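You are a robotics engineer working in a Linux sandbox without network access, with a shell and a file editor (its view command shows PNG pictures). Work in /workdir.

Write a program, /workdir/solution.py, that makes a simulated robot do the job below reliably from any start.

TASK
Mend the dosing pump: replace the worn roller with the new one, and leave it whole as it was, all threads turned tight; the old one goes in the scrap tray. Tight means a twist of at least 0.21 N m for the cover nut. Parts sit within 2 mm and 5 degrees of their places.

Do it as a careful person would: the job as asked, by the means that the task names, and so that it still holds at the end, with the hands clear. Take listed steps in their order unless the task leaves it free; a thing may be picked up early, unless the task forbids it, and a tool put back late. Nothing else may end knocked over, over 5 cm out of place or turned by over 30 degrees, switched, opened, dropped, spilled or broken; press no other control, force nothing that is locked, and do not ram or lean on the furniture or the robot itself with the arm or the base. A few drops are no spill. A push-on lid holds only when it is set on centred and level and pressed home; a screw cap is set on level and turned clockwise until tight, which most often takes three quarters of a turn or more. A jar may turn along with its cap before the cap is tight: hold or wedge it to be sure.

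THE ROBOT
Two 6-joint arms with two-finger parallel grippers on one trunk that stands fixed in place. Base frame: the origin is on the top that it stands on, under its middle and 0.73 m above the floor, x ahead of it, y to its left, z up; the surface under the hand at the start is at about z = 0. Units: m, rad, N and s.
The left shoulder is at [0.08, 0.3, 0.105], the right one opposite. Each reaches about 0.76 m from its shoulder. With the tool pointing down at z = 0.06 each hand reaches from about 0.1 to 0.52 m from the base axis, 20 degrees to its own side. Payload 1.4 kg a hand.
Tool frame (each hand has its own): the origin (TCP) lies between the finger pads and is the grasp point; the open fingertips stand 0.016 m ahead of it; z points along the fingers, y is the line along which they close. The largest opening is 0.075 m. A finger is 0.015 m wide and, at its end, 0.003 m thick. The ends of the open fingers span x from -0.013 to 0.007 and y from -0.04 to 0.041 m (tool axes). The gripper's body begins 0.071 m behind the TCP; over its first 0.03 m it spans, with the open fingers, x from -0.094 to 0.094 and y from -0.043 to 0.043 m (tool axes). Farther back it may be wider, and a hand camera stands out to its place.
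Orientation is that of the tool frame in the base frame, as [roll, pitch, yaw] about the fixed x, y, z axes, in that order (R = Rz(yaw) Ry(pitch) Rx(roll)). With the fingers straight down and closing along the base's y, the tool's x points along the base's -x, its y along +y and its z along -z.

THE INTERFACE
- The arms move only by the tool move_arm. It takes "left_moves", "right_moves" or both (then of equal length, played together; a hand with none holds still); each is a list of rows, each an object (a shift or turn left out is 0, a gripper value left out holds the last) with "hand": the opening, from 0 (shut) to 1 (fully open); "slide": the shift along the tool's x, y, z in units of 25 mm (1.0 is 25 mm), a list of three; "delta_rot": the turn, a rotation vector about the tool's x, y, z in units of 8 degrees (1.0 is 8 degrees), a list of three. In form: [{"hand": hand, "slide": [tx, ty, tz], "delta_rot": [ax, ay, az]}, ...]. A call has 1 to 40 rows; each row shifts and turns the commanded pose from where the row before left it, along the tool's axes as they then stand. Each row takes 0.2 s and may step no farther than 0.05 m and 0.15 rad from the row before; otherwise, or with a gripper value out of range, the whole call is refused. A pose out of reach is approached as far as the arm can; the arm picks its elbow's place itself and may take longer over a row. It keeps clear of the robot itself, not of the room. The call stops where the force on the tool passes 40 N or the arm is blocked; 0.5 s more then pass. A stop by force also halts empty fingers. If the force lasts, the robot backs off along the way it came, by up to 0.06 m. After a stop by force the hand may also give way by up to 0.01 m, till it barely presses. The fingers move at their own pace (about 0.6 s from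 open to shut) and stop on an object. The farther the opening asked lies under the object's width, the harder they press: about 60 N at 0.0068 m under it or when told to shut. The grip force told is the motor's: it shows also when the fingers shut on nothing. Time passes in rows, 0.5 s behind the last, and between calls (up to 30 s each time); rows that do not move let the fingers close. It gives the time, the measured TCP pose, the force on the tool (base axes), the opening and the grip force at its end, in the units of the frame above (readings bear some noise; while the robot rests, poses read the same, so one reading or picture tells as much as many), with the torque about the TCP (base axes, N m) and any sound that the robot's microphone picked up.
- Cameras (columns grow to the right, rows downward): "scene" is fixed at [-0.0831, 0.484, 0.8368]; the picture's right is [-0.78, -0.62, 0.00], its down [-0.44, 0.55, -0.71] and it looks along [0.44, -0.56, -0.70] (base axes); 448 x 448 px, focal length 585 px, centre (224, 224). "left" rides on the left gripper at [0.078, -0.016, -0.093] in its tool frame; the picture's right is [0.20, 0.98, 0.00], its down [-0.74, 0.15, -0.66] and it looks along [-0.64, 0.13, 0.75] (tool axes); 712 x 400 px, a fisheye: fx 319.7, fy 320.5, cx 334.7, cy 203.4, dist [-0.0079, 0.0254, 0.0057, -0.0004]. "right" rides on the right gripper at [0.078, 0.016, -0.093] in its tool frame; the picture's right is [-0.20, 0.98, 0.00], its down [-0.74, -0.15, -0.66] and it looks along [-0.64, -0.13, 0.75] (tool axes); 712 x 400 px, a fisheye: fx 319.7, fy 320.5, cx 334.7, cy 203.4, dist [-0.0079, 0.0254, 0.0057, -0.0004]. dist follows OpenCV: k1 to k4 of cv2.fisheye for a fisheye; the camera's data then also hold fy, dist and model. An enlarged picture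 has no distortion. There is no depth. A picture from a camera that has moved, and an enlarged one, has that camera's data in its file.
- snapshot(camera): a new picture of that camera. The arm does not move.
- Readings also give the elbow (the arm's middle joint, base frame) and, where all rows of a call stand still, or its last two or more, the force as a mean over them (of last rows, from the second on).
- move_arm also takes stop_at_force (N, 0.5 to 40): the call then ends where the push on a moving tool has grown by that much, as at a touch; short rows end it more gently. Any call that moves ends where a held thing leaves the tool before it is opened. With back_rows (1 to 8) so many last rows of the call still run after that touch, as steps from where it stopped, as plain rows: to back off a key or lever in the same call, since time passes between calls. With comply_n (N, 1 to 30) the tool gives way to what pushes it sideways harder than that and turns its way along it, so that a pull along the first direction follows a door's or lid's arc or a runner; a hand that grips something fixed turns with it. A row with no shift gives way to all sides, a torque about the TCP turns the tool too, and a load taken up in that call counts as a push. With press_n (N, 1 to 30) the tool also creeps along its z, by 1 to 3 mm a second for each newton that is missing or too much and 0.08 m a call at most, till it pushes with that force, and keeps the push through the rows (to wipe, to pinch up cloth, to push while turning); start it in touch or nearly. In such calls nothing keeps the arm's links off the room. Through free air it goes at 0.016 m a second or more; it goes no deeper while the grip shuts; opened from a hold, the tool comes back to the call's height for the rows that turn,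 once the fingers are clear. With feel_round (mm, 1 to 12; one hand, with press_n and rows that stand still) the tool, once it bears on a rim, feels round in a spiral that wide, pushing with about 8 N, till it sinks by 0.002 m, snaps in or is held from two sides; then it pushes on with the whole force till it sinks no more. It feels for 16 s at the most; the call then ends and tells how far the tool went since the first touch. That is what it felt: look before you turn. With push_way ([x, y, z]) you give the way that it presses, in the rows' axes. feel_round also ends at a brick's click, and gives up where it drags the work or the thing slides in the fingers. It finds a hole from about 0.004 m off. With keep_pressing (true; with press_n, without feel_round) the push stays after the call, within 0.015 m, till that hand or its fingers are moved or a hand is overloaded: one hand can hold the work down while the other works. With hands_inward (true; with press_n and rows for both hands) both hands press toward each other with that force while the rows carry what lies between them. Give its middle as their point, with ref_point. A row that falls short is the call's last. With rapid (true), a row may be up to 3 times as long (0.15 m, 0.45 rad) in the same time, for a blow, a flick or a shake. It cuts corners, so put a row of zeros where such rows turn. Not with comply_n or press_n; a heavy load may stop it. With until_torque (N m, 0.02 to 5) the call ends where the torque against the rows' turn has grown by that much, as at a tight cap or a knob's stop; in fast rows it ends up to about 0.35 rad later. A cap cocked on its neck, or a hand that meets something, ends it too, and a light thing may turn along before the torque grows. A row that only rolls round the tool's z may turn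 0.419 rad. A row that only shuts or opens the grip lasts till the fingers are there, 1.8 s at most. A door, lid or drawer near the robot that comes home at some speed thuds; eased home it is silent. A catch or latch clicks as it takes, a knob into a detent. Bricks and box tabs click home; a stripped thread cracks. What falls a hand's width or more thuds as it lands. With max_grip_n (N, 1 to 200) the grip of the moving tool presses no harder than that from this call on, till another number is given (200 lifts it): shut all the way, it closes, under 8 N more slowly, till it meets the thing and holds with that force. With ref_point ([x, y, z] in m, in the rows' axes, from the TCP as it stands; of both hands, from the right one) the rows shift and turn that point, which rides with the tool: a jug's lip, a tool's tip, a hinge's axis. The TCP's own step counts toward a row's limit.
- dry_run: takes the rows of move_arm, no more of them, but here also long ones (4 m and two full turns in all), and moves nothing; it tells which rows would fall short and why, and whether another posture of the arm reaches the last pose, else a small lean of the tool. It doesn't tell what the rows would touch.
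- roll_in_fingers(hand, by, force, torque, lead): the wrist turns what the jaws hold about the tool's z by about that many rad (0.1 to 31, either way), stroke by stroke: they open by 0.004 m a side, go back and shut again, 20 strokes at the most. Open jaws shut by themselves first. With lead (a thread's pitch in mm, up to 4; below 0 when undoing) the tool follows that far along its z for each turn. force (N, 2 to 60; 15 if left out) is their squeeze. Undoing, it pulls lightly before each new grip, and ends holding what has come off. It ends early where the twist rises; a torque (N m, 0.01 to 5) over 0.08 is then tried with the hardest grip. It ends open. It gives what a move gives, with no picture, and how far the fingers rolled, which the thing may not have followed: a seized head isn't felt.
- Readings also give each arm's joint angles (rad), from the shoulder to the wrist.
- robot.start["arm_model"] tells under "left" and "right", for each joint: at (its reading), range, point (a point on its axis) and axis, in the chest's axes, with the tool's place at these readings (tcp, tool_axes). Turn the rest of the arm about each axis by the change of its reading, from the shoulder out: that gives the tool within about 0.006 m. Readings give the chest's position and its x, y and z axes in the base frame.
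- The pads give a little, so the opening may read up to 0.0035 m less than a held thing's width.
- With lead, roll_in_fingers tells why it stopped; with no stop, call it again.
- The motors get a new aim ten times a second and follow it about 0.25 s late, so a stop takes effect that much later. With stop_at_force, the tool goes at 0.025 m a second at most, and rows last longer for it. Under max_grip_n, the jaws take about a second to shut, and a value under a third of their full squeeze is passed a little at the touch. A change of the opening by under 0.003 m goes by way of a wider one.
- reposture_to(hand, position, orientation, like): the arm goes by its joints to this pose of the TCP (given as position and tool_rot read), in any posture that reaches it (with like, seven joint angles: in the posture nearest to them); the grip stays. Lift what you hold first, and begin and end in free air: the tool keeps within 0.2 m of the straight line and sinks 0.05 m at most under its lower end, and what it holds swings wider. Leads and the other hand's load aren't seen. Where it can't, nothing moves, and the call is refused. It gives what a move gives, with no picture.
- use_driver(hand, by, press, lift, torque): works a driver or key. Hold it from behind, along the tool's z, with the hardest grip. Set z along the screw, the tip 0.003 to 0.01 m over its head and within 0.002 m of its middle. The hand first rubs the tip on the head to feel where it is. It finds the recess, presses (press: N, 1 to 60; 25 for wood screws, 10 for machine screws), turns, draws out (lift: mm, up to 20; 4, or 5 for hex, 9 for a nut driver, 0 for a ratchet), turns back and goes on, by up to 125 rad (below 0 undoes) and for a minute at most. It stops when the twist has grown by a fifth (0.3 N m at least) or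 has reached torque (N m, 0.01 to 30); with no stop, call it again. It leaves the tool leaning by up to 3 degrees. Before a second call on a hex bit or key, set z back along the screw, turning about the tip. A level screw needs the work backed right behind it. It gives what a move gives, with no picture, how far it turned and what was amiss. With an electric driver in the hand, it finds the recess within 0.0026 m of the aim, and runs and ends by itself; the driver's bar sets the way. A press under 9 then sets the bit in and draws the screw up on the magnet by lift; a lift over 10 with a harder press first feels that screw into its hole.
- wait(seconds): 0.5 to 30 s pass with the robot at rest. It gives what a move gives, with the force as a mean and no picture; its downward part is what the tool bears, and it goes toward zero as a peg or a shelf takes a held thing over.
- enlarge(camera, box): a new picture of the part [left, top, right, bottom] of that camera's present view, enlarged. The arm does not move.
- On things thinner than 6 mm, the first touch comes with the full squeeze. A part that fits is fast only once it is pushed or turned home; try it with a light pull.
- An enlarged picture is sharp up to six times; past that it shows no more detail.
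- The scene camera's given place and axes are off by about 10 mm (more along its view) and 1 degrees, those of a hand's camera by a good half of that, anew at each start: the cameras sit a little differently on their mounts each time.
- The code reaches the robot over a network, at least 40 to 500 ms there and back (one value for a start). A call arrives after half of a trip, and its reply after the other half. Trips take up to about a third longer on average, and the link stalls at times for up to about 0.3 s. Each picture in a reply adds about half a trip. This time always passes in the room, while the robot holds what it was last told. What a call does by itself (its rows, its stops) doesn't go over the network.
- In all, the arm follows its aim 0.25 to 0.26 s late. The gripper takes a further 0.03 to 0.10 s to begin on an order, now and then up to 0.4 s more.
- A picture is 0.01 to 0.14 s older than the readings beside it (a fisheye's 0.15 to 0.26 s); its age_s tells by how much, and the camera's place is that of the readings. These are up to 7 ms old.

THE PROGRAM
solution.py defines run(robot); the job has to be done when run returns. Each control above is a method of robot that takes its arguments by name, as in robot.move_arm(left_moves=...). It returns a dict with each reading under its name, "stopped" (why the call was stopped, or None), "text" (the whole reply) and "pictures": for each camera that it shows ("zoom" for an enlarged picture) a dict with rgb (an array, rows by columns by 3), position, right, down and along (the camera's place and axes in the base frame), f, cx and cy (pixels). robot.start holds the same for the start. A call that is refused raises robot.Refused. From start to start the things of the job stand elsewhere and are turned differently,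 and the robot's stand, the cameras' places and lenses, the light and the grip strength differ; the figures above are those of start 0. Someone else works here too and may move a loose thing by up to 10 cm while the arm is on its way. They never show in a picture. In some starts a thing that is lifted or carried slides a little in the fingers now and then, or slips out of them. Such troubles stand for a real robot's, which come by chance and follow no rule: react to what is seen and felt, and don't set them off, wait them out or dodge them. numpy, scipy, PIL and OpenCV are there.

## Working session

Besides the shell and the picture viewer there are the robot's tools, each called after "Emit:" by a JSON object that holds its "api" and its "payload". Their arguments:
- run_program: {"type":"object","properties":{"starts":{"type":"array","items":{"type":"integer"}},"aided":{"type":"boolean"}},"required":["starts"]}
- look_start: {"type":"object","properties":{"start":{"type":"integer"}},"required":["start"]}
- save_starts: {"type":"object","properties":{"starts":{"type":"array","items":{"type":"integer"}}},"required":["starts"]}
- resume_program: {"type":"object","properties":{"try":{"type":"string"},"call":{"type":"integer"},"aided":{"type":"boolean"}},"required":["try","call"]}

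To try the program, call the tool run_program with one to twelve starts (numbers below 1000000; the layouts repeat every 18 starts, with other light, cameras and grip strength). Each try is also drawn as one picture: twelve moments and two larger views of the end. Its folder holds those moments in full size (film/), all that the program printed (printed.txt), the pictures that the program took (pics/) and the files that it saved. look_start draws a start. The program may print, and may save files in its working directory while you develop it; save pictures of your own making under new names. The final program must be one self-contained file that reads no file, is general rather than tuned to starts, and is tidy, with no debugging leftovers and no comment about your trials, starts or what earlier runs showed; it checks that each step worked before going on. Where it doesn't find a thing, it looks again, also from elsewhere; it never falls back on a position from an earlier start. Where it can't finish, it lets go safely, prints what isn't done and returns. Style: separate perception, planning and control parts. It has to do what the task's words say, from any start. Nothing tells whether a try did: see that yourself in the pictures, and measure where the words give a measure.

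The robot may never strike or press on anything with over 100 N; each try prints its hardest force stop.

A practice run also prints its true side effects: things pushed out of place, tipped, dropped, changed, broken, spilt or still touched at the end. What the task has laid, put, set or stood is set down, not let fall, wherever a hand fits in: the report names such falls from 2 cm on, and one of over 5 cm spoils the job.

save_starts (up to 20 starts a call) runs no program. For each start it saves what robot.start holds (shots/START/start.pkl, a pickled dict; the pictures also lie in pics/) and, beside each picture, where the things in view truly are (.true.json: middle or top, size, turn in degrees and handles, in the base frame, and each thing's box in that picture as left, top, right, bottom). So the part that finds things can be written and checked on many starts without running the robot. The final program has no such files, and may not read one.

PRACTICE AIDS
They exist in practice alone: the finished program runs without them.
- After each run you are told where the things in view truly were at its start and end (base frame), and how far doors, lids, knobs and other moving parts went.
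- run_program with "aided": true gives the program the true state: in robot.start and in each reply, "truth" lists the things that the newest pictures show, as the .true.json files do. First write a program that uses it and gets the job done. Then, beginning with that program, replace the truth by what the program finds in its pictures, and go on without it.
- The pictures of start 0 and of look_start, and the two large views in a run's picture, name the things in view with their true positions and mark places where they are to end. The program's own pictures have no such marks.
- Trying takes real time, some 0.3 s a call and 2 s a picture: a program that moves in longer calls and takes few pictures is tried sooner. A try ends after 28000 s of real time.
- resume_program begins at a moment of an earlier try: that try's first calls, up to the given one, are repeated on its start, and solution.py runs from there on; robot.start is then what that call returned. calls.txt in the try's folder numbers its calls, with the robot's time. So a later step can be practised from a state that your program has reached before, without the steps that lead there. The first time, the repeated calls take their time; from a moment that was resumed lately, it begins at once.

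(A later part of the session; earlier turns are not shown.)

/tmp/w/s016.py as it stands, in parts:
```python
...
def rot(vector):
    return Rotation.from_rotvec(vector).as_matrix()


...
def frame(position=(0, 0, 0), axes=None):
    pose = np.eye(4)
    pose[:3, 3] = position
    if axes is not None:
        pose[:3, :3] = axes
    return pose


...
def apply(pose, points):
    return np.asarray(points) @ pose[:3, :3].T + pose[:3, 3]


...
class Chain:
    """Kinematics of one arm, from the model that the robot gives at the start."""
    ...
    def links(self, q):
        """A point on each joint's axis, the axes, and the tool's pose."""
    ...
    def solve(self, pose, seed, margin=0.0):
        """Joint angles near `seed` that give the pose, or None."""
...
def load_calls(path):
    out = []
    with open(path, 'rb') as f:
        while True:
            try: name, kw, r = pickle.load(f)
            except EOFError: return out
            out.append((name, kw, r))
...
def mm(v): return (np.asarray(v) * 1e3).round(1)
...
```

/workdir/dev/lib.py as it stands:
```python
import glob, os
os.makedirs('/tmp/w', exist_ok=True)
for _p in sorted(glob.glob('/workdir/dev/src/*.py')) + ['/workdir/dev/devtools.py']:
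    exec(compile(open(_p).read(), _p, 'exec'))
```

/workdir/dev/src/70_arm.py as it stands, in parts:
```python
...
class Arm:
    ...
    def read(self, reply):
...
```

```bash
cd /workdir/runs; L(){ cut -c1-200 $1/log.txt | awk -v a=$2 -v b=$3 '$1>=a && $1<=b' | grep -v "> \|see_pump.*True\|stops so far"; }; L 021_start36 335 400 | grep -v swing;  echo ...; L 021_start36 545 612 | cut -c1-150
```

```text
 335 shut cover nut F [3.6, 1.9, 3.3] T [-0.07  0.03  0.01] gap 26.2 pitch 0.2
 337  see_load True score 0.93 n 77 moved [ 1.5  0.3 -1.4] [ 0.3 -1.5 -0. ] at [ -13.1 -155.    30.5] yaw 57.4 tilt 1.7 | err [-2.1 -0.   0.5] true yaw -110.0 tilt 0
 340   see_load True score 0.98 n 81 moved [ 0.  -0.1 -0.1] [-0.1  0.1 -0. ] at [  7.5  -3.1 138. ] yaw -15.4 tilt 0.8 | err [ 0.5 -1.1 -0. ] true yaw 177.0 tilt 1
 345   settle miss [ 0.1  0.5 -0.7] [-0.1  0.1  0.1] head -57.2
 347   see_load True score 0.95 n 79 moved [-0.1  0.2  0.2] [0.1 0.1 0. ] at [  1.3   1.4 134.1] yaw -15.0 tilt 0.2 | err [ 0.3 -0.6  0.1] true yaw 178.0 tilt 1
 352   settle miss [ 1.5  1.4 -0.7] [ 0.1 -0.   0.1] head -57.2
 355   see_load True score 0.94 n 78 moved [ 0.  -0.1 -0.1] [-0.1 -0.  -0. ] at [  1.9   1.5 135.5] yaw -15.1 tilt 0.6 | err [-0.1 -0.5  0.5] true yaw 178.0 tilt 2
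 357   settle miss [0.4 0.7 0.4] [ 0.2 -0.1  0.2] head -57.2
 360   see_load True score 0.95 n 79 moved [ 0. -0. -0.] [-0.  0. -0.] at [  1.8   0.1 134.3] yaw -14.8 tilt 0.4 | err [-0.2 -0.9  0.3] true yaw 178.0 tilt 1
 362   settle miss [ 0.7 -0.4  1.1] [-0.   0.  -0.1] head -57.2
 365   see_load True score 0.95 n 79 moved [ 0.  -0.1 -0.1] [-0.1 -0.  -0. ] at [  5.    0.9 135.7] yaw -15.6 tilt 0.7 | err [ 0.  -1.1 -0.3] true yaw 177.0 tilt 2
 368   settle miss [-0.5  0.2 -0.6] [-0.2  0.3  0.1] head -57.2
 371   see_load True score 0.94 n 78 moved [ 0. -0. -0.] [-0.  0.  0.] at [  3.4   3.4 136.1] yaw -14.9 tilt 0.7 | err [ 0.4 -0.6  0.1] true yaw 178.0 tilt 2
 375   settle miss [0.4 0.2 0.4] [-0.   0.  -0.3] head -57.2
 378   see_load True score 0.95 n 78 moved [-0.  0.  0.] [-0.  0.  0.] at [  1.8   0.5 136.5] yaw -15.0 tilt 0.7 | err [-0.2 -0.5 -0.5] true yaw 178.0 tilt 2
 380   settle miss [ 0.8  0.5 -0. ] [ 0.1 -0.1  0.2] head -57.2
 381   ! the cover nut does not go on
 381  ! the cover nut does not go on
 381 PRINT Setback: the cover nut does not go on.
 385   see_load True score 0.93 n 76 moved [-0.  0.  0.] [0. 0. 0.] at [  0.2   1.3 137.9] yaw -15.1 tilt 0.1 | err [ 0.2 -0.7 -0.1] true yaw 178.0 tilt 1
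 385   settle miss [0.1 1.3 0.4] [ 0.  -0.1 -0.1] head -57.2
 387   see_load True score 0.94 n 77 moved [ 0. -0. -0.] [-0. -0. -0.] at [  1.4   2.1 136.4] yaw -14.7 tilt 0.5 | err [ 0.4 -0.9 -0.6] true yaw 179.0 tilt 2
 392   settle miss [1.1 1.1 0.8] [ 0.1 -0.1 -0. ] head -57.2
 395   see_load True score 0.96 n 79 moved [ 0. -0. -0.] [-0.1 -0.1 -0. ] at [  3.8   0.4 135. ] yaw -15.1 tilt 0.9 | err [-0.2 -0.6 -0. ] true yaw 178.0 tilt 2
 400   settle miss [ 0.7  0.2 -2.1] [-0.2  0.2 -0. ] head -57.2
...
 545  swing bias -1.0 miss [ 0.1 -0.2 -2.7] head -37.0 -0.1 F [-4.7, -6.7, 0.3] T [ 0.7  -0.34  0.07] gap 25.0
 546  swing bias 0.0 miss [ 0.1 -0.4 -2.8] head -37.0 -0.0 F [-2.1, -3.8, 0.3] T [ 0.58 -0.21  0.05] gap 25.0
 548  swing bias 0.0 miss [2.4 3.5 1.1] head 123.2 0.1 F [-4.9, -2.9, -3.5] T [ 0.04 -0.06 -0.04] gap 38.0
 553  settle miss [ 1.7  1.6 -1.5] [-0.1  0.2 -0. ] head 123.1
 554  shut cover nut F [0.6, 1.3, 0.3] T [0.02 0.07 0.01] gap 26.6 pitch 14.9
 555  swing bias -1.0 miss [ 0.2  0.1 -1.4] head 116.2 0.3 F [5.2, 2.1, 4.2] T [0.05 0.12 0.11] gap 26.6
 556  swing bias -1.0 miss [ 0.4  0.2 -1.2] head 94.4 0.3 F [5.0, 2.4, 3.7] T [-0.01  0.24  0.09] gap 26.6
 557  swing bias -1.0 miss [ 0.4 -0.  -1.3] head 72.5 0.3 F [4.8, 3.1, 3.2] T [-0.08  0.23  0.04] gap 26.6
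 558  swing bias -1.0 miss [ 0.5  0.1 -1.3] head 50.7 0.3 F [1.6, -0.8, 0.6] T [0.1  0.1  0.09] gap 26.6
 559  swing bias -1.0 miss [ 0.3 -0.1 -1.3] head 28.4 -0.1 F [-2.1, -4.4, 0.3] T [0.26 0.05 0.07] gap 26.6
 560  swing bias -1.0 miss [ 0.2 -0.  -1.5] head 7.1 0.4 F [-4.1, -5.4, 0.1] T [ 0.36 -0.01  0.06] gap 26.6
 561  swing bias -1.0 miss [ 0.2 -0.3 -1.8] head -15.0 0.0 F [-7.9, -9.1, -0.4] T [ 0.72 -0.4   0.12] gap 26.6
 562  swing bias -1.0 miss [ 0.2 -0.1 -1.6] head -37.2 -0.4 F [-4.9, -6.7, -0.2] T [ 0.65 -0.33  0.06] gap 26.6
 563  swing bias 0.0 miss [ 0.3 -0.2 -1.5] head -37.3 -0.1 F [0.6, -1.3, 0.2] T [ 0.48 -0.24  0.05] gap 26.6
 565  swing bias 0.0 miss [3.4 4.3 1.5] head 123.2 0.1 F [-2.3, -2.2, -1.0] T [ 0.01 -0.07 -0.02] gap 37.7
 570  ! something holds the hand off its place
 570 PRINT Setback: something holds the hand off its place.
 574   see_seated cover nut 2.2 score 0.75 n 94 moved [-0.2 -0.2  0.3] [ 0.2 -0.3  0. ]
 574   see_again cover nut True  at [  0.    0.  119.2] yaw -0.0 tilt 0.0 | err [0.  0.  0.2] true yaw -179.0 tilt 0
 579   settle miss [ 3.1  1.8 -3.3] [-0.3  0.2 -0.1] head 47.9
 581   see_seated cover nut 1.7 score 0.69 n 88 moved [ 0.4  0.4 -0.6] [-0.1  0.   0. ]
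 581   see_again cover nut True  at [  0.    0.  118.7] yaw -0.0 tilt 0.0 | err [ 0.   0.  -0.3] true yaw -179.0 tilt 0
 586   ! something holds the hand off its place
 586  ! something holds the hand off its place
 586 PRINT Setback: something holds the hand off its place.
 590   see_seated cover nut 2.4 score 0.75 n 95 moved [-0.2 -0.3  0.7] [ 0.2 -0.3 -0. ]
 590   see_again cover nut True  at [  0.    0.  119.4] yaw -0.0 tilt 0.0 | err [0.  0.  0.4] true yaw -179.0 tilt 0
 595   settle miss [ 2.5  1.6 -3.3] [-0.3  0.2  0.1] head 47.9
 597   see_seated cover nut 1.9 score 0.62 n 79 moved [ 0.2  0.3 -0.5] [-0.1 -0.   0. ]
 597   see_again cover nut True  at [  0.    0.  118.9] yaw -0.0 tilt 0.0 | err [ 0.   0.  -0.1] true yaw -179.0 tilt 0
 602   ! something holds the hand off its place
 602  ! something holds the hand off its place
 602 PRINT Setback: something holds the hand off its place.
 606   see_seated cover nut 2.2 score 0.78 n 99 moved [-0.1 -0.2  0.3] [ 0.2 -0.3  0. ]
 606   see_again cover nut True  at [  0.    0.  119.2] yaw -0.0 tilt 0.0 | err [0.  0.  0.2] true yaw -179.0 tilt 0
 611   ! something holds the hand off its place
 611  ! something holds the hand off its place
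 611 PRINT Setback: something holds the hand off its place.
```

```bash
cd /workdir/dev; cat > t13.py <<'E'
exec(open('/workdir/dev/lib.py').read())
import sys
run,a,b=sys.argv[1],int(sys.argv[2]),int(sys.argv[3])
C=load_calls(f'/workdir/runs/{run}/calls.pkl')
ch=Chain(C[0][2],'right')
def rd(r): return frame(r['right_position'],Rotation.from_euler('xyz',r['right_tool_rot']).as_matrix())
cmd=rd(C[0][2]); q=ch.home
for i,(n,kw,r) in enumerate(C):
    if n!='move_arm': continue
    for row in kw['right_moves']:
        cmd=cmd@frame(np.array(row['slide'])*.025,rot(np.array(row['delta_rot'])*np.radians(8)))
    q=np.array(r['right_joint angles'])[Chain.USED]
    qc=ch.solve(cmd,q,-.3)
    x=[l for l in r['text'].split('\n') if not l.startswith(('left_', 'right_', 't:', 'chest', 'right joints','truth'))]
    if a<=i<=b: print(i,len(kw['right_moves']),'q',q,'cmd-q',None if qc is None else ((qc-q)*1e3).round(0),'d',mm(cmd[:3,3]-rd(r)[:3,3]),'F',r['right_wrist_force'],x)
    if r.get('stopped') or 'out of reach' in r['text']: cmd=rd(r)
E
python3 t13.py 021_start36 563 590 | cut -c1-220; echo; python3 t13.py 021_start36 338 358 | cut -c1-220; echo;  python3 t13.py 021_start33 12 26 | cut -c1-220
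```

```text
563 2 q [0.714 0.393 1.307 1.435 1.826 1.351] cmd-q [ 11. -50.  52. -31.  12.  11.] d [-4.5 -1.5  4.6] F [0.6, -1.3, 0.2] []
564 2 q [0.714 0.393 1.307 1.435 1.826 1.349] cmd-q [ 11. -50.  52. -31.  12.  13.] d [-4.7 -1.7  4.6] F [0.8, 1.0, 0.0] []
565 24 q [ 0.709  0.396  1.292  1.428  1.323 -1.44 ] cmd-q [ -2. -36.  46.  -8. -13.  -9.] d [-7.9 -4.5  0.8] F [-2.3, -2.2, -1.0] []
566 2 q [ 0.707  0.394  1.292  1.426  1.323 -1.44 ] cmd-q [ -4. -52.  68. -19. -14. -10.] d [-9.  -6.2  1.4] F [1.6, 1.3, 1.1] []
567 2 q [ 0.705  0.394  1.292  1.426  1.319 -1.443] cmd-q [ -3. -52.  68. -26. -12.  -8.] d [-7.8 -5.3  1.4] F [0.6, 2.2, 1.3] []
568 2 q [ 0.705  0.394  1.293  1.426  1.319 -1.442] cmd-q [ -3. -52.  67. -27. -11.  -6.] d [-7.5 -5.4  1.7] F [1.9, 1.3, 1.8] []
569 2 q [ 0.703  0.394  1.293  1.426  1.318 -1.442] cmd-q [ -1. -52.  67. -28.  -9.  -9.] d [-7.3 -5.   1.7] F [0.4, 1.1, 1.0] []
570 2 q [ 0.703  0.394  1.295  1.424  1.319 -1.445] cmd-q [  1. -52.  65. -27.  -7.  -6.] d [-7.5 -4.4  2.2] F [1.3, 1.2, 0.8] []
571 2 q [ 0.703  0.454  1.18   1.525  1.319 -1.443] cmd-q [ -1. -40.  30. -28.  -2.  -9.] d [ 0.  -0.6  6.4] F [-5.4, -2.9, -4.1] []
573 13 q [ 0.707  0.374  1.288  1.271  1.552 -0.133] cmd-q [  6. -66.  61. -27.  10.  12.] d [-7.6 -5.2  6.9] F [2.7, 1.5, 1.1] []
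575 2 q [ 0.709  0.344  1.34   1.236  1.557 -0.129] cmd-q [  7. -63.  62. -26.   7.   9.] d [-8.  -4.7  5.8] F [4.0, 2.3, 2.9] []
576 2 q [ 0.712  0.34   1.346  1.236  1.557 -0.127] cmd-q [  7. -66.  65. -31.   5.   8.] d [-8.4 -4.5  5.6] F [4.8, 2.3, 1.2] []
577 2 q [ 0.71   0.335  1.354  1.222  1.555 -0.127] cmd-q [ 10. -61.  57. -21.   6.   2.] d [-8.6 -4.6  5.8] F [2.3, 2.0, 0.7] []
578 2 q [ 0.712  0.333  1.354  1.222  1.557 -0.129] cmd-q [  8. -59.  57. -10.   6.   1.] d [-10.2  -6.5   5.4] F [3.9, 2.7, 2.0] []
579 2 q [ 0.712  0.332  1.358  1.225  1.557 -0.129] cmd-q [ 10. -58.  53.  -5.   5.   3.] d [-11.4  -6.4   5.6] F [3.5, 1.7, -0.3] []
580 3 q [ 0.712  0.328  1.41   1.175  1.557 -0.129] cmd-q [ 10. -59.  58. -24.   3.   5.] d [-8.6 -3.6  5.6] F [3.5, 2.1, 1.7] []
582 2 q [ 0.712  0.328  1.41   1.175  1.557 -0.129] cmd-q [ 10. -61.  60. -26.   2.   5.] d [-8.6 -3.9  5.6] F [4.0, 1.8, 2.7] []
583 2 q [ 0.714  0.328  1.41   1.173  1.557 -0.129] cmd-q [  8. -61.  60. -25.   2.   5.] d [-8.5 -3.6  5.5] F [4.2, 2.5, 0.9] []
584 2 q [ 0.714  0.328  1.41   1.173  1.557 -0.129] cmd-q [  7. -60.  60. -26.   1.   5.] d [-8.  -3.8  5.5] F [2.7, 2.6, 2.0] []
585 2 q [ 0.714  0.328  1.41   1.173  1.557 -0.129] cmd-q [  5. -60.  60. -26.  -0.   4.] d [-7.8 -3.9  5.5] F [3.5, 1.6, 1.3] []
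586 2 q [ 0.714  0.328  1.41   1.173  1.557 -0.129] cmd-q [  4. -60.  60. -27.  -1.   4.] d [-7.3 -4.   5.5] F [3.1, 2.0, 1.3] []
587 2 q [ 0.71   0.386  1.264  1.271  1.557 -0.129] cmd-q [  5. -41.  51. -13.  -1.   2.] d [-7.8 -4.9  1.5] F [-5.3, -5.2, -4.6] []
589 2 q [ 0.709  0.377  1.279  1.264  1.555 -0.129] cmd-q [  3. -69.  71. -21.  -1.   4.] d [-10.2  -7.2   6.2] F [4.4, 2.0, 0.9] []

339 23 q [0.576 0.387 1.258 1.513 1.564 1.571] cmd-q [  1. -28.  43. -11. -17.   5.] d [-7.5 -1.3  0.2] F [-4.4, -2.9, -1.9] []
341 2 q [0.585 0.386 1.272 1.51  1.555 1.576] cmd-q [  1. -49.  46. -13. -15.   1.] d [-9.1 -2.4  5.2] F [5.2, 0.5, 1.4] []
342 2 q [0.585 0.38  1.281 1.51  1.555 1.574] cmd-q [  3. -43.  37.  -4. -16.   3.] d [-9.  -2.1  6.4] F [3.3, 1.1, 0.5] []
343 2 q [0.588 0.38  1.267 1.515 1.553 1.576] cmd-q [  0. -43.  28.  -8. -14.   2.] d [-6.1 -1.3  8.7] F [0.3, -0.4, -2.6] []
344 2 q [0.585 0.38  1.272 1.508 1.553 1.58 ] cmd-q [  1. -43.  46. -19. -14.  -2.] d [-7.3 -1.7  4. ] F [4.4, 2.0, 3.2] []
345 2 q [0.586 0.38  1.274 1.513 1.553 1.576] cmd-q [ -3. -43.  44.  -6. -14. -11.] d [-8.3 -4.6  4.4] F [3.4, 1.9, 1.4] []
346 2 q [0.585 0.379 1.29  1.494 1.552 1.576] cmd-q [ -3. -45.  51. -26. -13. -11.] d [-6.  -3.4  3.1] F [2.7, 1.6, 3.0] []
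348 2 q [0.586 0.379 1.29  1.491 1.553 1.576] cmd-q [ -3. -45.  57. -29.  -1.  -7.] d [-5.  -4.9  1.2] F [2.7, 0.6, 1.7] []
349 2 q [0.586 0.379 1.29  1.491 1.553 1.576] cmd-q [ -3. -45.  57. -31.   2.  -4.] d [-4.3 -4.7  1.2] F [2.5, 0.5, 1.6] []
350 2 q [0.588 0.379 1.292 1.484 1.555 1.578] cmd-q [ -5. -46.  55. -27.   1.  -3.] d [-4.8 -5.6  1.4] F [5.9, 4.1, 2.5] []
351 2 q [0.586 0.379 1.3   1.484 1.555 1.576] cmd-q [ -2. -46.  47. -12.   1.  -4.] d [-6.6 -6.3  3.5] F [1.5, 1.9, 0.8] []
352 2 q [0.585 0.379 1.3   1.484 1.555 1.576] cmd-q [ -3. -46.  47.  -7.   1.  -3.] d [-7.4 -7.2  3.4] F [1.7, 1.2, 1.8] []
353 3 q [0.585 0.363 1.332 1.447 1.553 1.578] cmd-q [ -4. -35.  66. -32.   4.  -2.] d [-4.9 -5.8 -4.6] F [4.1, 2.4, 6.0] []
354 2 q [0.583 0.374 1.292 1.491 1.553 1.578] cmd-q [ -4. -23.  28.  -8.   4.  -5.] d [-2.9 -4.6  0.5] F [-3.6, -1.4, -2.2] []
356 2 q [0.583 0.374 1.297 1.48  1.553 1.578] cmd-q [ -4. -28.  52. -20.   4. -10.] d [-4.8 -5.8 -3.5] F [0.1, 0.4, 1.1] []
357 2 q [0.583 0.372 1.306 1.484 1.553 1.573] cmd-q [ -5. -36.  42.  -4.   4.  -9.] d [-6.7 -7.5  1.5] F [2.2, 0.7, 1.2] []
358 3 q [0.583 0.358 1.34  1.447 1.555 1.576] cmd-q [ -5. -30.  59. -30.   3.   2.] d [-3.5 -5.7 -4.8] F [3.5, 2.9, 5.3] []

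12 8 q [ 0.756  0.099  1.552  1.155  1.583 -0.005] cmd-q [  2.   6.  -5. -17.   7.   3.] d [ 4.2  3.3 -0. ] F [-2.4, -2.8, -1.9] []
15 6 q [ 0.759  0.529  1.031  1.477  1.583 -0.044] cmd-q [ 5. 11. -4. 24.  6. -1.] d [-3.9 -2.8 -2.1] F [-3.5, -3.0, -1.6] []
17 2 q [ 0.763  0.532  1.025  1.478  1.583 -0.03 ] cmd-q [ 4. 10. -9. 47.  3.  1.] d [-7.3 -5.5 -0.6] F [-4.5, -4.5, -3.5] []
18 2 q [ 0.763  0.532  1.025  1.478  1.581 -0.038] cmd-q [  4.  11. -11.  56.   3.  -7.] d [-8.4 -6.9 -0.6] F [-0.4, -0.4, -1.1] []
19 2 q [ 0.764  0.532  1.025  1.478  1.585 -0.035] cmd-q [  3.  12. -12.  56.   3.  -3.] d [-7.8 -7.  -0.6] F [-4.3, -5.1, -4.1] []
20 2 q [ 0.764  0.532  1.025  1.478  1.585 -0.037] cmd-q [  0.  14. -14.  56.  -7.  -6.] d [-7.8 -6.6 -0.8] F [-3.5, -4.0, -3.7] []
21 2 q [ 0.763  0.532  1.025  1.478  1.581 -0.037] cmd-q [ -2.  15. -16.  56.  -6.  -6.] d [-7.3 -6.7 -0.9] F [-2.8, -2.7, -3.0] []
23 2 q [ 0.759  0.534  1.03   1.478  1.581 -0.038] cmd-q [-1.  8. 10. 37. -1. -1.] d [-7.3 -7.7 -4.8] F [-0.5, 0.5, 0.8] []
25 2 q [ 0.759  0.534  1.033  1.48   1.581 -0.035] cmd-q [-2. -8. 18. 41. -0.  1.] d [-9.3 -9.9 -0.5] F [0.9, 1.0, 0.1] []
26 2 q [ 0.759  0.534  1.04   1.48   1.581 -0.035] cmd-q [ -3. -14.  14.  49.   1.  -6.] d [ -9.8 -11.2   2.7] F [2.1, 2.1, 0.5] []
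```

```bash
cd /workdir/dev; cat > t14.py <<'E'
exec(open('/workdir/dev/lib.py').read())
import sys
def rd(r): return frame(r['right_position'],Rotation.from_euler('xyz',r['right_tool_rot']).as_matrix())
for run in sorted(glob.glob('/workdir/runs/02*_*')):
  C=load_calls(run+'/calls.pkl')
  ch=Chain(C[0][2],'right')
  cmd=rd(C[0][2]); q=ch.home; D=[];L=[]
  for i,(n,kw,r) in enumerate(C):
    if n!='move_arm': continue
    for row in kw['right_moves']:
        cmd=cmd@frame(np.array(row['slide'])*.025,rot(np.array(row['delta_rot'])*np.radians(8)))
    q=np.array(r['right_joint angles'])[Chain.USED]
    qc=ch.solve(cmd,q,-.3)
    if qc is not None and len(kw['right_moves'])>5 and r['right_finger_gap']>.03 or (qc is not None and len(kw['right_moves'])>12):
        P,A,T=ch.links(q); lev=(np.cross(apply(T,[0,0,-.11])-P[1:4],-Z)*A[1:4]).sum(1)
        D.append(qc-q); L.append(lev)
    if r.get('stopped') or 'out of reach' in r['text']: cmd=rd(r)
  D=np.array(D)*1e3; L=np.array(L)
  s=''
  for j in (1,2,3):
      a=np.polyfit(L[:,j-1]-L[:,j-1].mean(),D[:,j],1); s+=' | J%d mean %4.0f slope %5.0f (lev sd %.3f) res %2.0f'%(j+1,a[1],a[0],L[:,j-1].std(),(D[:,j]-np.polyval(a,L[:,j-1]-L[:,j-1].mean())).std())
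  print(run[-7:],len(D),s, '| others',np.median(D[:,[0,4,5]],0).round(0))
E
python3 t14.py
```

```text
start14 63  | J2 mean   -6 slope  -149 (lev sd 0.046) res 13 | J3 mean  -10 slope   193 (lev sd 0.015) res 14 | J4 mean   12 slope   193 (lev sd 0.012) res 12 | others [ -6.  -8. -13.]
start16 69  | J2 mean   -4 slope   -71 (lev sd 0.045) res 10 | J3 mean   -6 slope  -219 (lev sd 0.011) res 11 | J4 mean    7 slope   351 (lev sd 0.009) res 11 | others [ 5. -1.  5.]
start18 72  | J2 mean  -15 slope   -21 (lev sd 0.056) res 14 | J3 mean   14 slope   -49 (lev sd 0.010) res 14 | J4 mean   -0 slope   362 (lev sd 0.008) res  9 | others [ 6. -3. -2.]
start21 65  | J2 mean   -1 slope   -75 (lev sd 0.044) res 11 | J3 mean   -3 slope   233 (lev sd 0.017) res 11 | J4 mean   -5 slope  -222 (lev sd 0.014) res 10 | others [ -5.  -1. -10.]
start22 76  | J2 mean  -17 slope  -125 (lev sd 0.047) res 11 | J3 mean   21 slope   149 (lev sd 0.015) res 13 | J4 mean  -15 slope    44 (lev sd 0.013) res 10 | others [ 2. -0. -2.]
start24 67  | J2 mean  -12 slope   -86 (lev sd 0.044) res 14 | J3 mean   11 slope   183 (lev sd 0.015) res 12 | J4 mean   -9 slope   -31 (lev sd 0.013) res 10 | others [ -7.  -3. -12.]
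start25 64  | J2 mean  -15 slope  -130 (lev sd 0.037) res  9 | J3 mean    6 slope    38 (lev sd 0.016) res  8 | J4 mean   -1 slope   -47 (lev sd 0.013) res  8 | others [ -6.  -3. -10.]
start26 99  | J2 mean   -9 slope   -74 (lev sd 0.054) res 14 | J3 mean   -3 slope  -295 (lev sd 0.010) res 23 | J4 mean    4 slope   281 (lev sd 0.009) res 18 | others [6. 0. 1.]
start27 61  | J2 mean   -2 slope   -62 (lev sd 0.048) res 11 | J3 mean   -7 slope   140 (lev sd 0.016) res 11 | J4 mean   -2 slope  -153 (lev sd 0.013) res  9 | others [-2.  0. -9.]
start29 62  | J2 mean   -6 slope   -96 (lev sd 0.047) res 10 | J3 mean   -1 slope    19 (lev sd 0.016) res 10 | J4 mean   -6 slope   -20 (lev sd 0.013) res  8 | others [-2.  2. -8.]
start30 64  | J2 mean   -9 slope   -88 (lev sd 0.049) res 11 | J3 mean   -3 slope   128 (lev sd 0.014) res 10 | J4 mean    8 slope   394 (lev sd 0.012) res 11 | others [-3.  1. -5.]
start31 78  | J2 mean   13 slope    82 (lev sd 0.074) res  8 | J3 mean  -22 slope   295 (lev sd 0.014) res 14 | J4 mean   14 slope  -183 (lev sd 0.014) res 12 | others [ 4. -3.  4.]
start32 64  | J2 mean   -5 slope  -101 (lev sd 0.045) res 12 | J3 mean   -3 slope   125 (lev sd 0.015) res  9 | J4 mean    6 slope   249 (lev sd 0.012) res 11 | others [ 0. -0. -2.]
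start33 65  | J2 mean   -1 slope    55 (lev sd 0.050) res 17 | J3 mean  -15 slope   108 (lev sd 0.016) res 26 | J4 mean    7 slope  -174 (lev sd 0.014) res 18 | others [-1. -4. -3.]
start34 70  | J2 mean  -16 slope   -73 (lev sd 0.048) res  9 | J3 mean   -4 slope  -293 (lev sd 0.010) res  9 | J4 mean   15 slope   310 (lev sd 0.009) res 11 | others [-2. -4. -3.]
start35 78  | J2 mean    4 slope  -199 (lev sd 0.060) res 42 | J3 mean  -12 slope   -52 (lev sd 0.011) res 41 | J4 mean    7 slope  -102 (lev sd 0.010) res 11 | others [-4.  0. -5.]
start36 67  | J2 mean  -19 slope   -27 (lev sd 0.048) res 17 | J3 mean   21 slope  -364 (lev sd 0.011) res 20 | J4 mean   -4 slope   462 (lev sd 0.009) res 12 | others [-2. -9. -5.]
start37 68  | J2 mean    1 slope   -19 (lev sd 0.058) res 10 | J3 mean  -24 slope   -25 (lev sd 0.011) res 15 | J4 mean   20 slope  -155 (lev sd 0.011) res 14 | others [-4.  3.  1.]
start38 64  | J2 mean   -9 slope   -68 (lev sd 0.041) res 10 | J3 mean    2 slope    89 (lev sd 0.016) res  9 | J4 mean   -2 slope   -15 (lev sd 0.014) res  7 | others [5. 3. 4.]
start39 62  | J2 mean   -3 slope   -62 (lev sd 0.043) res 10 | J3 mean   -5 slope   126 (lev sd 0.017) res 11 | J4 mean   -0 slope  -145 (lev sd 0.014) res  8 | others [ 0.  3. -5.]
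start40 66  | J2 mean  -20 slope  -150 (lev sd 0.036) res 12 | J3 mean   19 slope    59 (lev sd 0.016) res 13 | J4 mean   -9 slope    72 (lev sd 0.013) res  9 | others [ 1. -0. -4.]
start41 69  | J2 mean   -8 slope  -130 (lev sd 0.050) res 10 | J3 mean   -1 slope   -40 (lev sd 0.010) res  8 | J4 mean    1 slope   253 (lev sd 0.008) res 10 | others [-2. -5. -9.]
```

```bash
cd /workdir/dev; python3 t13.py 021_start36 0 640 | awk 'NR%14==0' | cut -c1-150; python3 t13.py 021_start36 325 341 | cut -c1-220
```

```text
24 2 q [ 0.703  0.386  1.316  1.426  1.323 -1.442] cmd-q [ -1. -14.  21. -17.  -5.  -9.] d [-0.6 -0.2 -0.5] F [1.8, 3.2, 2.6] []
38 24 q [0.719 0.386 1.312 1.422 1.84  1.353] cmd-q [ 1. -1.  4.  7.  7.  9.] d [-1.  -2.1 -0. ] F [-3.6, -3.1, -2.4] []
52 24 q [0.716 0.384 1.309 1.431 1.84  1.358] cmd-q [ 2. -6.  9. -0.  5.  3.] d [-1.3 -1.3 -0.6] F [-1.6, -2.4, -1.5] []
66 24 q [0.717 0.391 1.299 1.435 1.838 1.354] cmd-q [  3. -15.  19.  -3.   6.   7.] d [-2.7 -2.9 -0. ] F [-5.8, -4.7, -3.7] []
80 24 q [0.717 0.38  1.304 1.433 1.841 1.353] cmd-q [  3. -10.  16.   1.   3.   7.] d [-3.2 -2.6 -0.4] F [1.1, -0.6, -0.6] []
94 2 q [ 0.705  0.38   1.316  1.431  1.326 -1.442] cmd-q [ -3. -28.  26. -10. -11. -10.] d [-3.1 -2.1  2.7] F [2.3, 3.1, 2.0] []
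108 2 q [ 0.705  0.379  1.299  1.44   1.323 -1.438] cmd-q [ -2. -31.  43. -20.  -7.  -7.] d [-4.  -2.9 -0.2] F [4.9, 6.2, 5.7] []
125 8 q [ 0.318  0.04   2.053  0.848  1.585 -0.042] cmd-q [ -6. -36.   6.  14.  -9.  -3.] d [-3.5 -1.1  7.7] F [-0.2, 0.1, -2.4] []
147 11 q [ 0.703  0.157  1.496  1.243  1.569 -0.058] cmd-q [  9. -10.  11.   7.  -2.   4.] d [-5.5 -1.1  0.1] F [-3.1, -3.3, -2.1] []
168 2 q [ 1.143  0.14   2.077  0.688  1.573 -0.047] cmd-q [ 15. -16.  33. -19.  10.  14.] d [-5.4 -3.9 -3.5] F [-0.7, -0.5, 1.7] []
193 2 q [ 0.922  0.942  0.588  1.182  1.585 -0.021] cmd-q [  2. -42.  77. -27.   3.   5.] d [-5.1 -4.3 -0.3] F [0.9, 0.6, 0.6] []
214 3 q [0.719 0.339 1.464 1.236 1.691 0.663] cmd-q [ -3. -45.  48. -22.  -7.  -3.] d [-4.6 -4.8  2.6] F [2.0, 2.7, 1.6] []
231 2 q [0.717 0.337 1.466 1.225 1.688 0.66 ] cmd-q [ -3. -33.  49. -19.  -1.   2.] d [-4.7 -5.5 -1.4] F [1.5, 2.7, 1.2] []
248 24 q [ 1.126  0.099  1.99   0.813  1.562 -0.087] cmd-q [ 16. -16.  35. -16.  -5.   3.] d [-7.8 -3.2 -4.1] F [-1.1, -0.8, 1.4] []
268 2 q [ 0.71   0.323  1.349  1.253  1.487 -0.389] cmd-q [  4. -45.  38. -24.  -6.  -2.] d [-4.2 -1.1  6.4] F [-0.4, -1.3, -2.3] []
284 2 q [ 0.71   0.307  1.566  1.045  1.489 -0.396] cmd-q [  1. -21.  41. -22.   2.  -6.] d [-3.5 -3.7 -3.5] F [-0.7, -0.2, 0.7] []
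305 2 q [ 0.702  0.274  1.253  1.304  1.536 -0.129] cmd-q [  6. -47.  32.  -9.   6.   6.] d [-6.7 -4.1  7.1] F [3.2, 1.7, 0.0] []
321 2 q [ 0.707  0.232  1.552  1.045  1.545 -0.127] cmd-q [  1. -47.  15.  -3.  -8.  -3.] d [-3.8 -1.5 12.3] F [0.3, -0.5, -2.7] []
342 2 q [0.585 0.38  1.281 1.51  1.555 1.574] cmd-q [  3. -43.  37.  -4. -16.   3.] d [-9.  -2.1  6.4] F [3.3, 1.1, 0.5] []
358 3 q [0.583 0.358 1.34  1.447 1.555 1.576] cmd-q [ -5. -30.  59. -30.   3.   2.] d [-3.5 -5.7 -4.8] F [3.5, 2.9, 5.3] []
375 2 q [0.585 0.379 1.295 1.489 1.552 1.58 ] cmd-q [ -1. -41.  45.  -7.  -4.  -2.] d [-7.7 -4.7  2.7] F [1.0, -0.4, 0.8] []
393 3 q [0.579 0.361 1.337 1.443 1.548 1.574] cmd-q [ -7. -35.  64. -33.  -4. -11.] d [-5.4 -5.6 -4.1] F [3.5, 3.7, 4.6] []
409 3 q [0.585 0.374 1.292 1.487 1.548 1.585] cmd-q [ -1. -23.  31.  -3.  -0.  -2.] d [-5.6 -3.8 -0.7] F [-2.9, -3.4, -1.6] []
427 4 q [ 0.705  0.353  1.347  1.312  1.37  -0.932] cmd-q [ -3. -52.  62. -43.   5.  12.] d [-2.7 -4.4  1.8] F [2.5, 1.7, 1.3] []
441 2 q [ 0.705  0.389  1.29   1.442  1.318 -1.443] cmd-q [ -0. -45.  53. -11.  -6.  -3.] d [-8.2 -5.9  2.8] F [1.9, 2.7, 0.8] []
455 2 q [ 0.705  0.386  1.292  1.433  1.319 -1.44 ] cmd-q [ -5. -43.  53. -22.  -6.  -2.] d [-4.8 -5.6  1.2] F [1.9, 0.2, 0.7] []
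469 2 q [0.717 0.384 1.299 1.442 1.831 1.342] cmd-q [  6. -41.  48. -34.   6.   8.] d [-3.1 -1.5  1.8] F [0.8, 0.9, 2.1] []
483 4 q [0.714 0.354 1.346 1.332 1.791 0.951] cmd-q [  8. -26.  33. -19.  11.  11.] d [-3.5 -1.1  0.6] F [0.3, -2.9, -0.6] []
497 4 q [0.712 0.316 1.408 1.197 1.637 0.194] cmd-q [  9. -33.  32. -19.   7.  10.] d [-3.7 -0.7  2.9] F [-2.4, -4.3, -0.3] []
511 5 q [0.714 0.333 1.384 1.246 1.724 0.567] cmd-q [  9. -30.  37. -19.   8.  11.] d [-4.8 -0.7  1.5] F [-3.9, -6.0, 0.0] []
525 5 q [0.71  0.318 1.41  1.196 1.632 0.19 ] cmd-q [  9. -35.  34. -20.   9.  13.] d [-3.9 -1.1  3.3] F [-3.4, -4.1, 0.6] []
539 5 q [ 0.707  0.356  1.365  1.299  1.368 -0.934] cmd-q [  4. -56.  59. -36.   7.  16.] d [-5.1 -3.7  4.2] F [2.9, 1.2, 2.1] []
553 2 q [ 0.707  0.393  1.306  1.428  1.318 -1.443] cmd-q [  5. -51.  52. -20.  -0.   8.] d [-7.7 -4.   4.6] F [-0.6, -0.4, -0.7] []
567 2 q [ 0.705  0.394  1.292  1.426  1.319 -1.443] cmd-q [ -3. -52.  68. -26. -12.  -8.] d [-7.8 -5.3  1.4] F [0.6, 2.2, 1.3] []
584 2 q [ 0.714  0.328  1.41   1.173  1.557 -0.129] cmd-q [  7. -60.  60. -26.   1.   5.] d [-8.  -3.8  5.5] F [2.7, 2.6, 2.0] []
601 2 q [ 0.71   0.328  1.412  1.173  1.555 -0.129] cmd-q [  6. -60.  58. -23.  -1.   9.] d [-8.7 -4.1  5.9] F [1.5, 1.9, 0.8] []
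619 2 q [ 0.71   0.333  1.36   1.227  1.555 -0.129] cmd-q [  5. -59.  51. -21.  -3.   2.] d [-7.8 -4.4  6.5] F [1.4, 1.2, 0.3] []
634 2 q [ 0.707  0.454  1.161  1.532  1.321 -1.44 ] cmd-q [  6. -36.  44. -30.  -7.   4.] d [-4.2  0.5  1.9] F [-3.4, -3.4, -2.1] []
325 2 q [ 0.707  0.216  1.618  0.983  1.545 -0.126] cmd-q [  1. -37.  37. -23.  -8.   4.] d [-4.4 -1.9  3. ] F [3.1, 2.4, 0.8] []
326 6 q [ 0.705  0.222  1.489  1.094  1.543 -0.127] cmd-q [  3. -22.  21.   3.  -6.   5.] d [-6.6 -2.5  1.2] F [-3.0, -2.4, -2.3] []
329 19 q [0.312 0.243 1.845 1.079 1.581 0.042] cmd-q [-12. -14.  42. -23.   3.  -4.] d [-5.7 -6.3 -6.2] F [-0.1, 0.6, 2.2] []
331 2 q [0.311 0.243 1.84  1.089 1.58  0.038] cmd-q [-15. -17.  19.  -4.  -2. -17.] d [-2.5 -5.6  0.2] F [-0.6, 0.2, -0.4] []
332 2 q [0.305 0.244 1.836 1.087 1.58  0.037] cmd-q [-12. -17.  25. -10.  -2. -18.] d [-3.1 -5.5 -0.8] F [-2.7, -0.5, -0.1] []
333 7 q [0.304 0.284 1.923 0.965 1.581 0.035] cmd-q [-13. -17.  43. -24.  -7. -17.] d [-6.2 -5.5 -4.6] F [-0.1, 0.2, 1.9] []
335 2 q [0.304 0.283 1.927 0.96  1.58  0.035] cmd-q [-13. -16.  39. -19.  -6. -17.] d [-6.  -5.2 -3.8] F [3.6, 1.9, 3.3] []
336 6 q [0.302 0.253 1.868 1.045 1.58  0.035] cmd-q [-10. -38.  14.   6.  -5. -15.] d [-2.9 -3.8  7.4] F [0.1, 0.9, -2.4] []
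339 23 q [0.576 0.387 1.258 1.513 1.564 1.571] cmd-q [  1. -28.  43. -11. -17.   5.] d [-7.5 -1.3  0.2] F [-4.4, -2.9, -1.9] []
341 2 q [0.585 0.386 1.272 1.51  1.555 1.576] cmd-q [  1. -49.  46. -13. -15.   1.] d [-9.1 -2.4  5.2] F [5.2, 0.5, 1.4] []
```

```bash
cd /workdir; ls; ls dev dev/src; wc -l dev/src/*
```

```text
dev
pics
runs
shots
solution.py
start0
dev:
004_start4.png
004_start9.png
a.png
ba1.pkl
ba1.py
ba2.pkl
ba2.py
ba3.py
build.py
devtools.py
edge0.py
exp1.py
exp2.py
exp3.py
exp4.py
exp5.py
exp6.py
exp7.py
exp7_tail.py
exp8_tail.py
exp9_tail.py
fing.py
fing2.py
fing3.py
fr.py
full.py
kerr.py
kerr2.py
kin.py
lib.py
lib0.py
mont.py
old
ov.py
ov0.png
ov1.png
pic.py
rec.py
replay.py
src
sub.py
t1.py
t10.py
t11.py
t12.py
t13.py
t14.py
t2.py
t3.py
t4.py
t5.py
t6.py
t7.py
t8.py
t9.py
trace.py

dev/src:
10_geom.py
20_chain.py
30_shapes.py
35_models.py
40_vision.py
45_calib.py
50_detect.py
60_plan.py
70_arm.py
80_skills.py
90_job.py
   83 dev/src/10_geom.py
   45 dev/src/20_chain.py
  154 dev/src/30_shapes.py
  195 dev/src/35_models.py
  182 dev/src/40_vision.py
  108 dev/src/45_calib.py
  254 dev/src/50_detect.py
  225 dev/src/60_plan.py
  142 dev/src/70_arm.py
  268 dev/src/80_skills.py
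  152 dev/src/90_job.py
 1808 total
```

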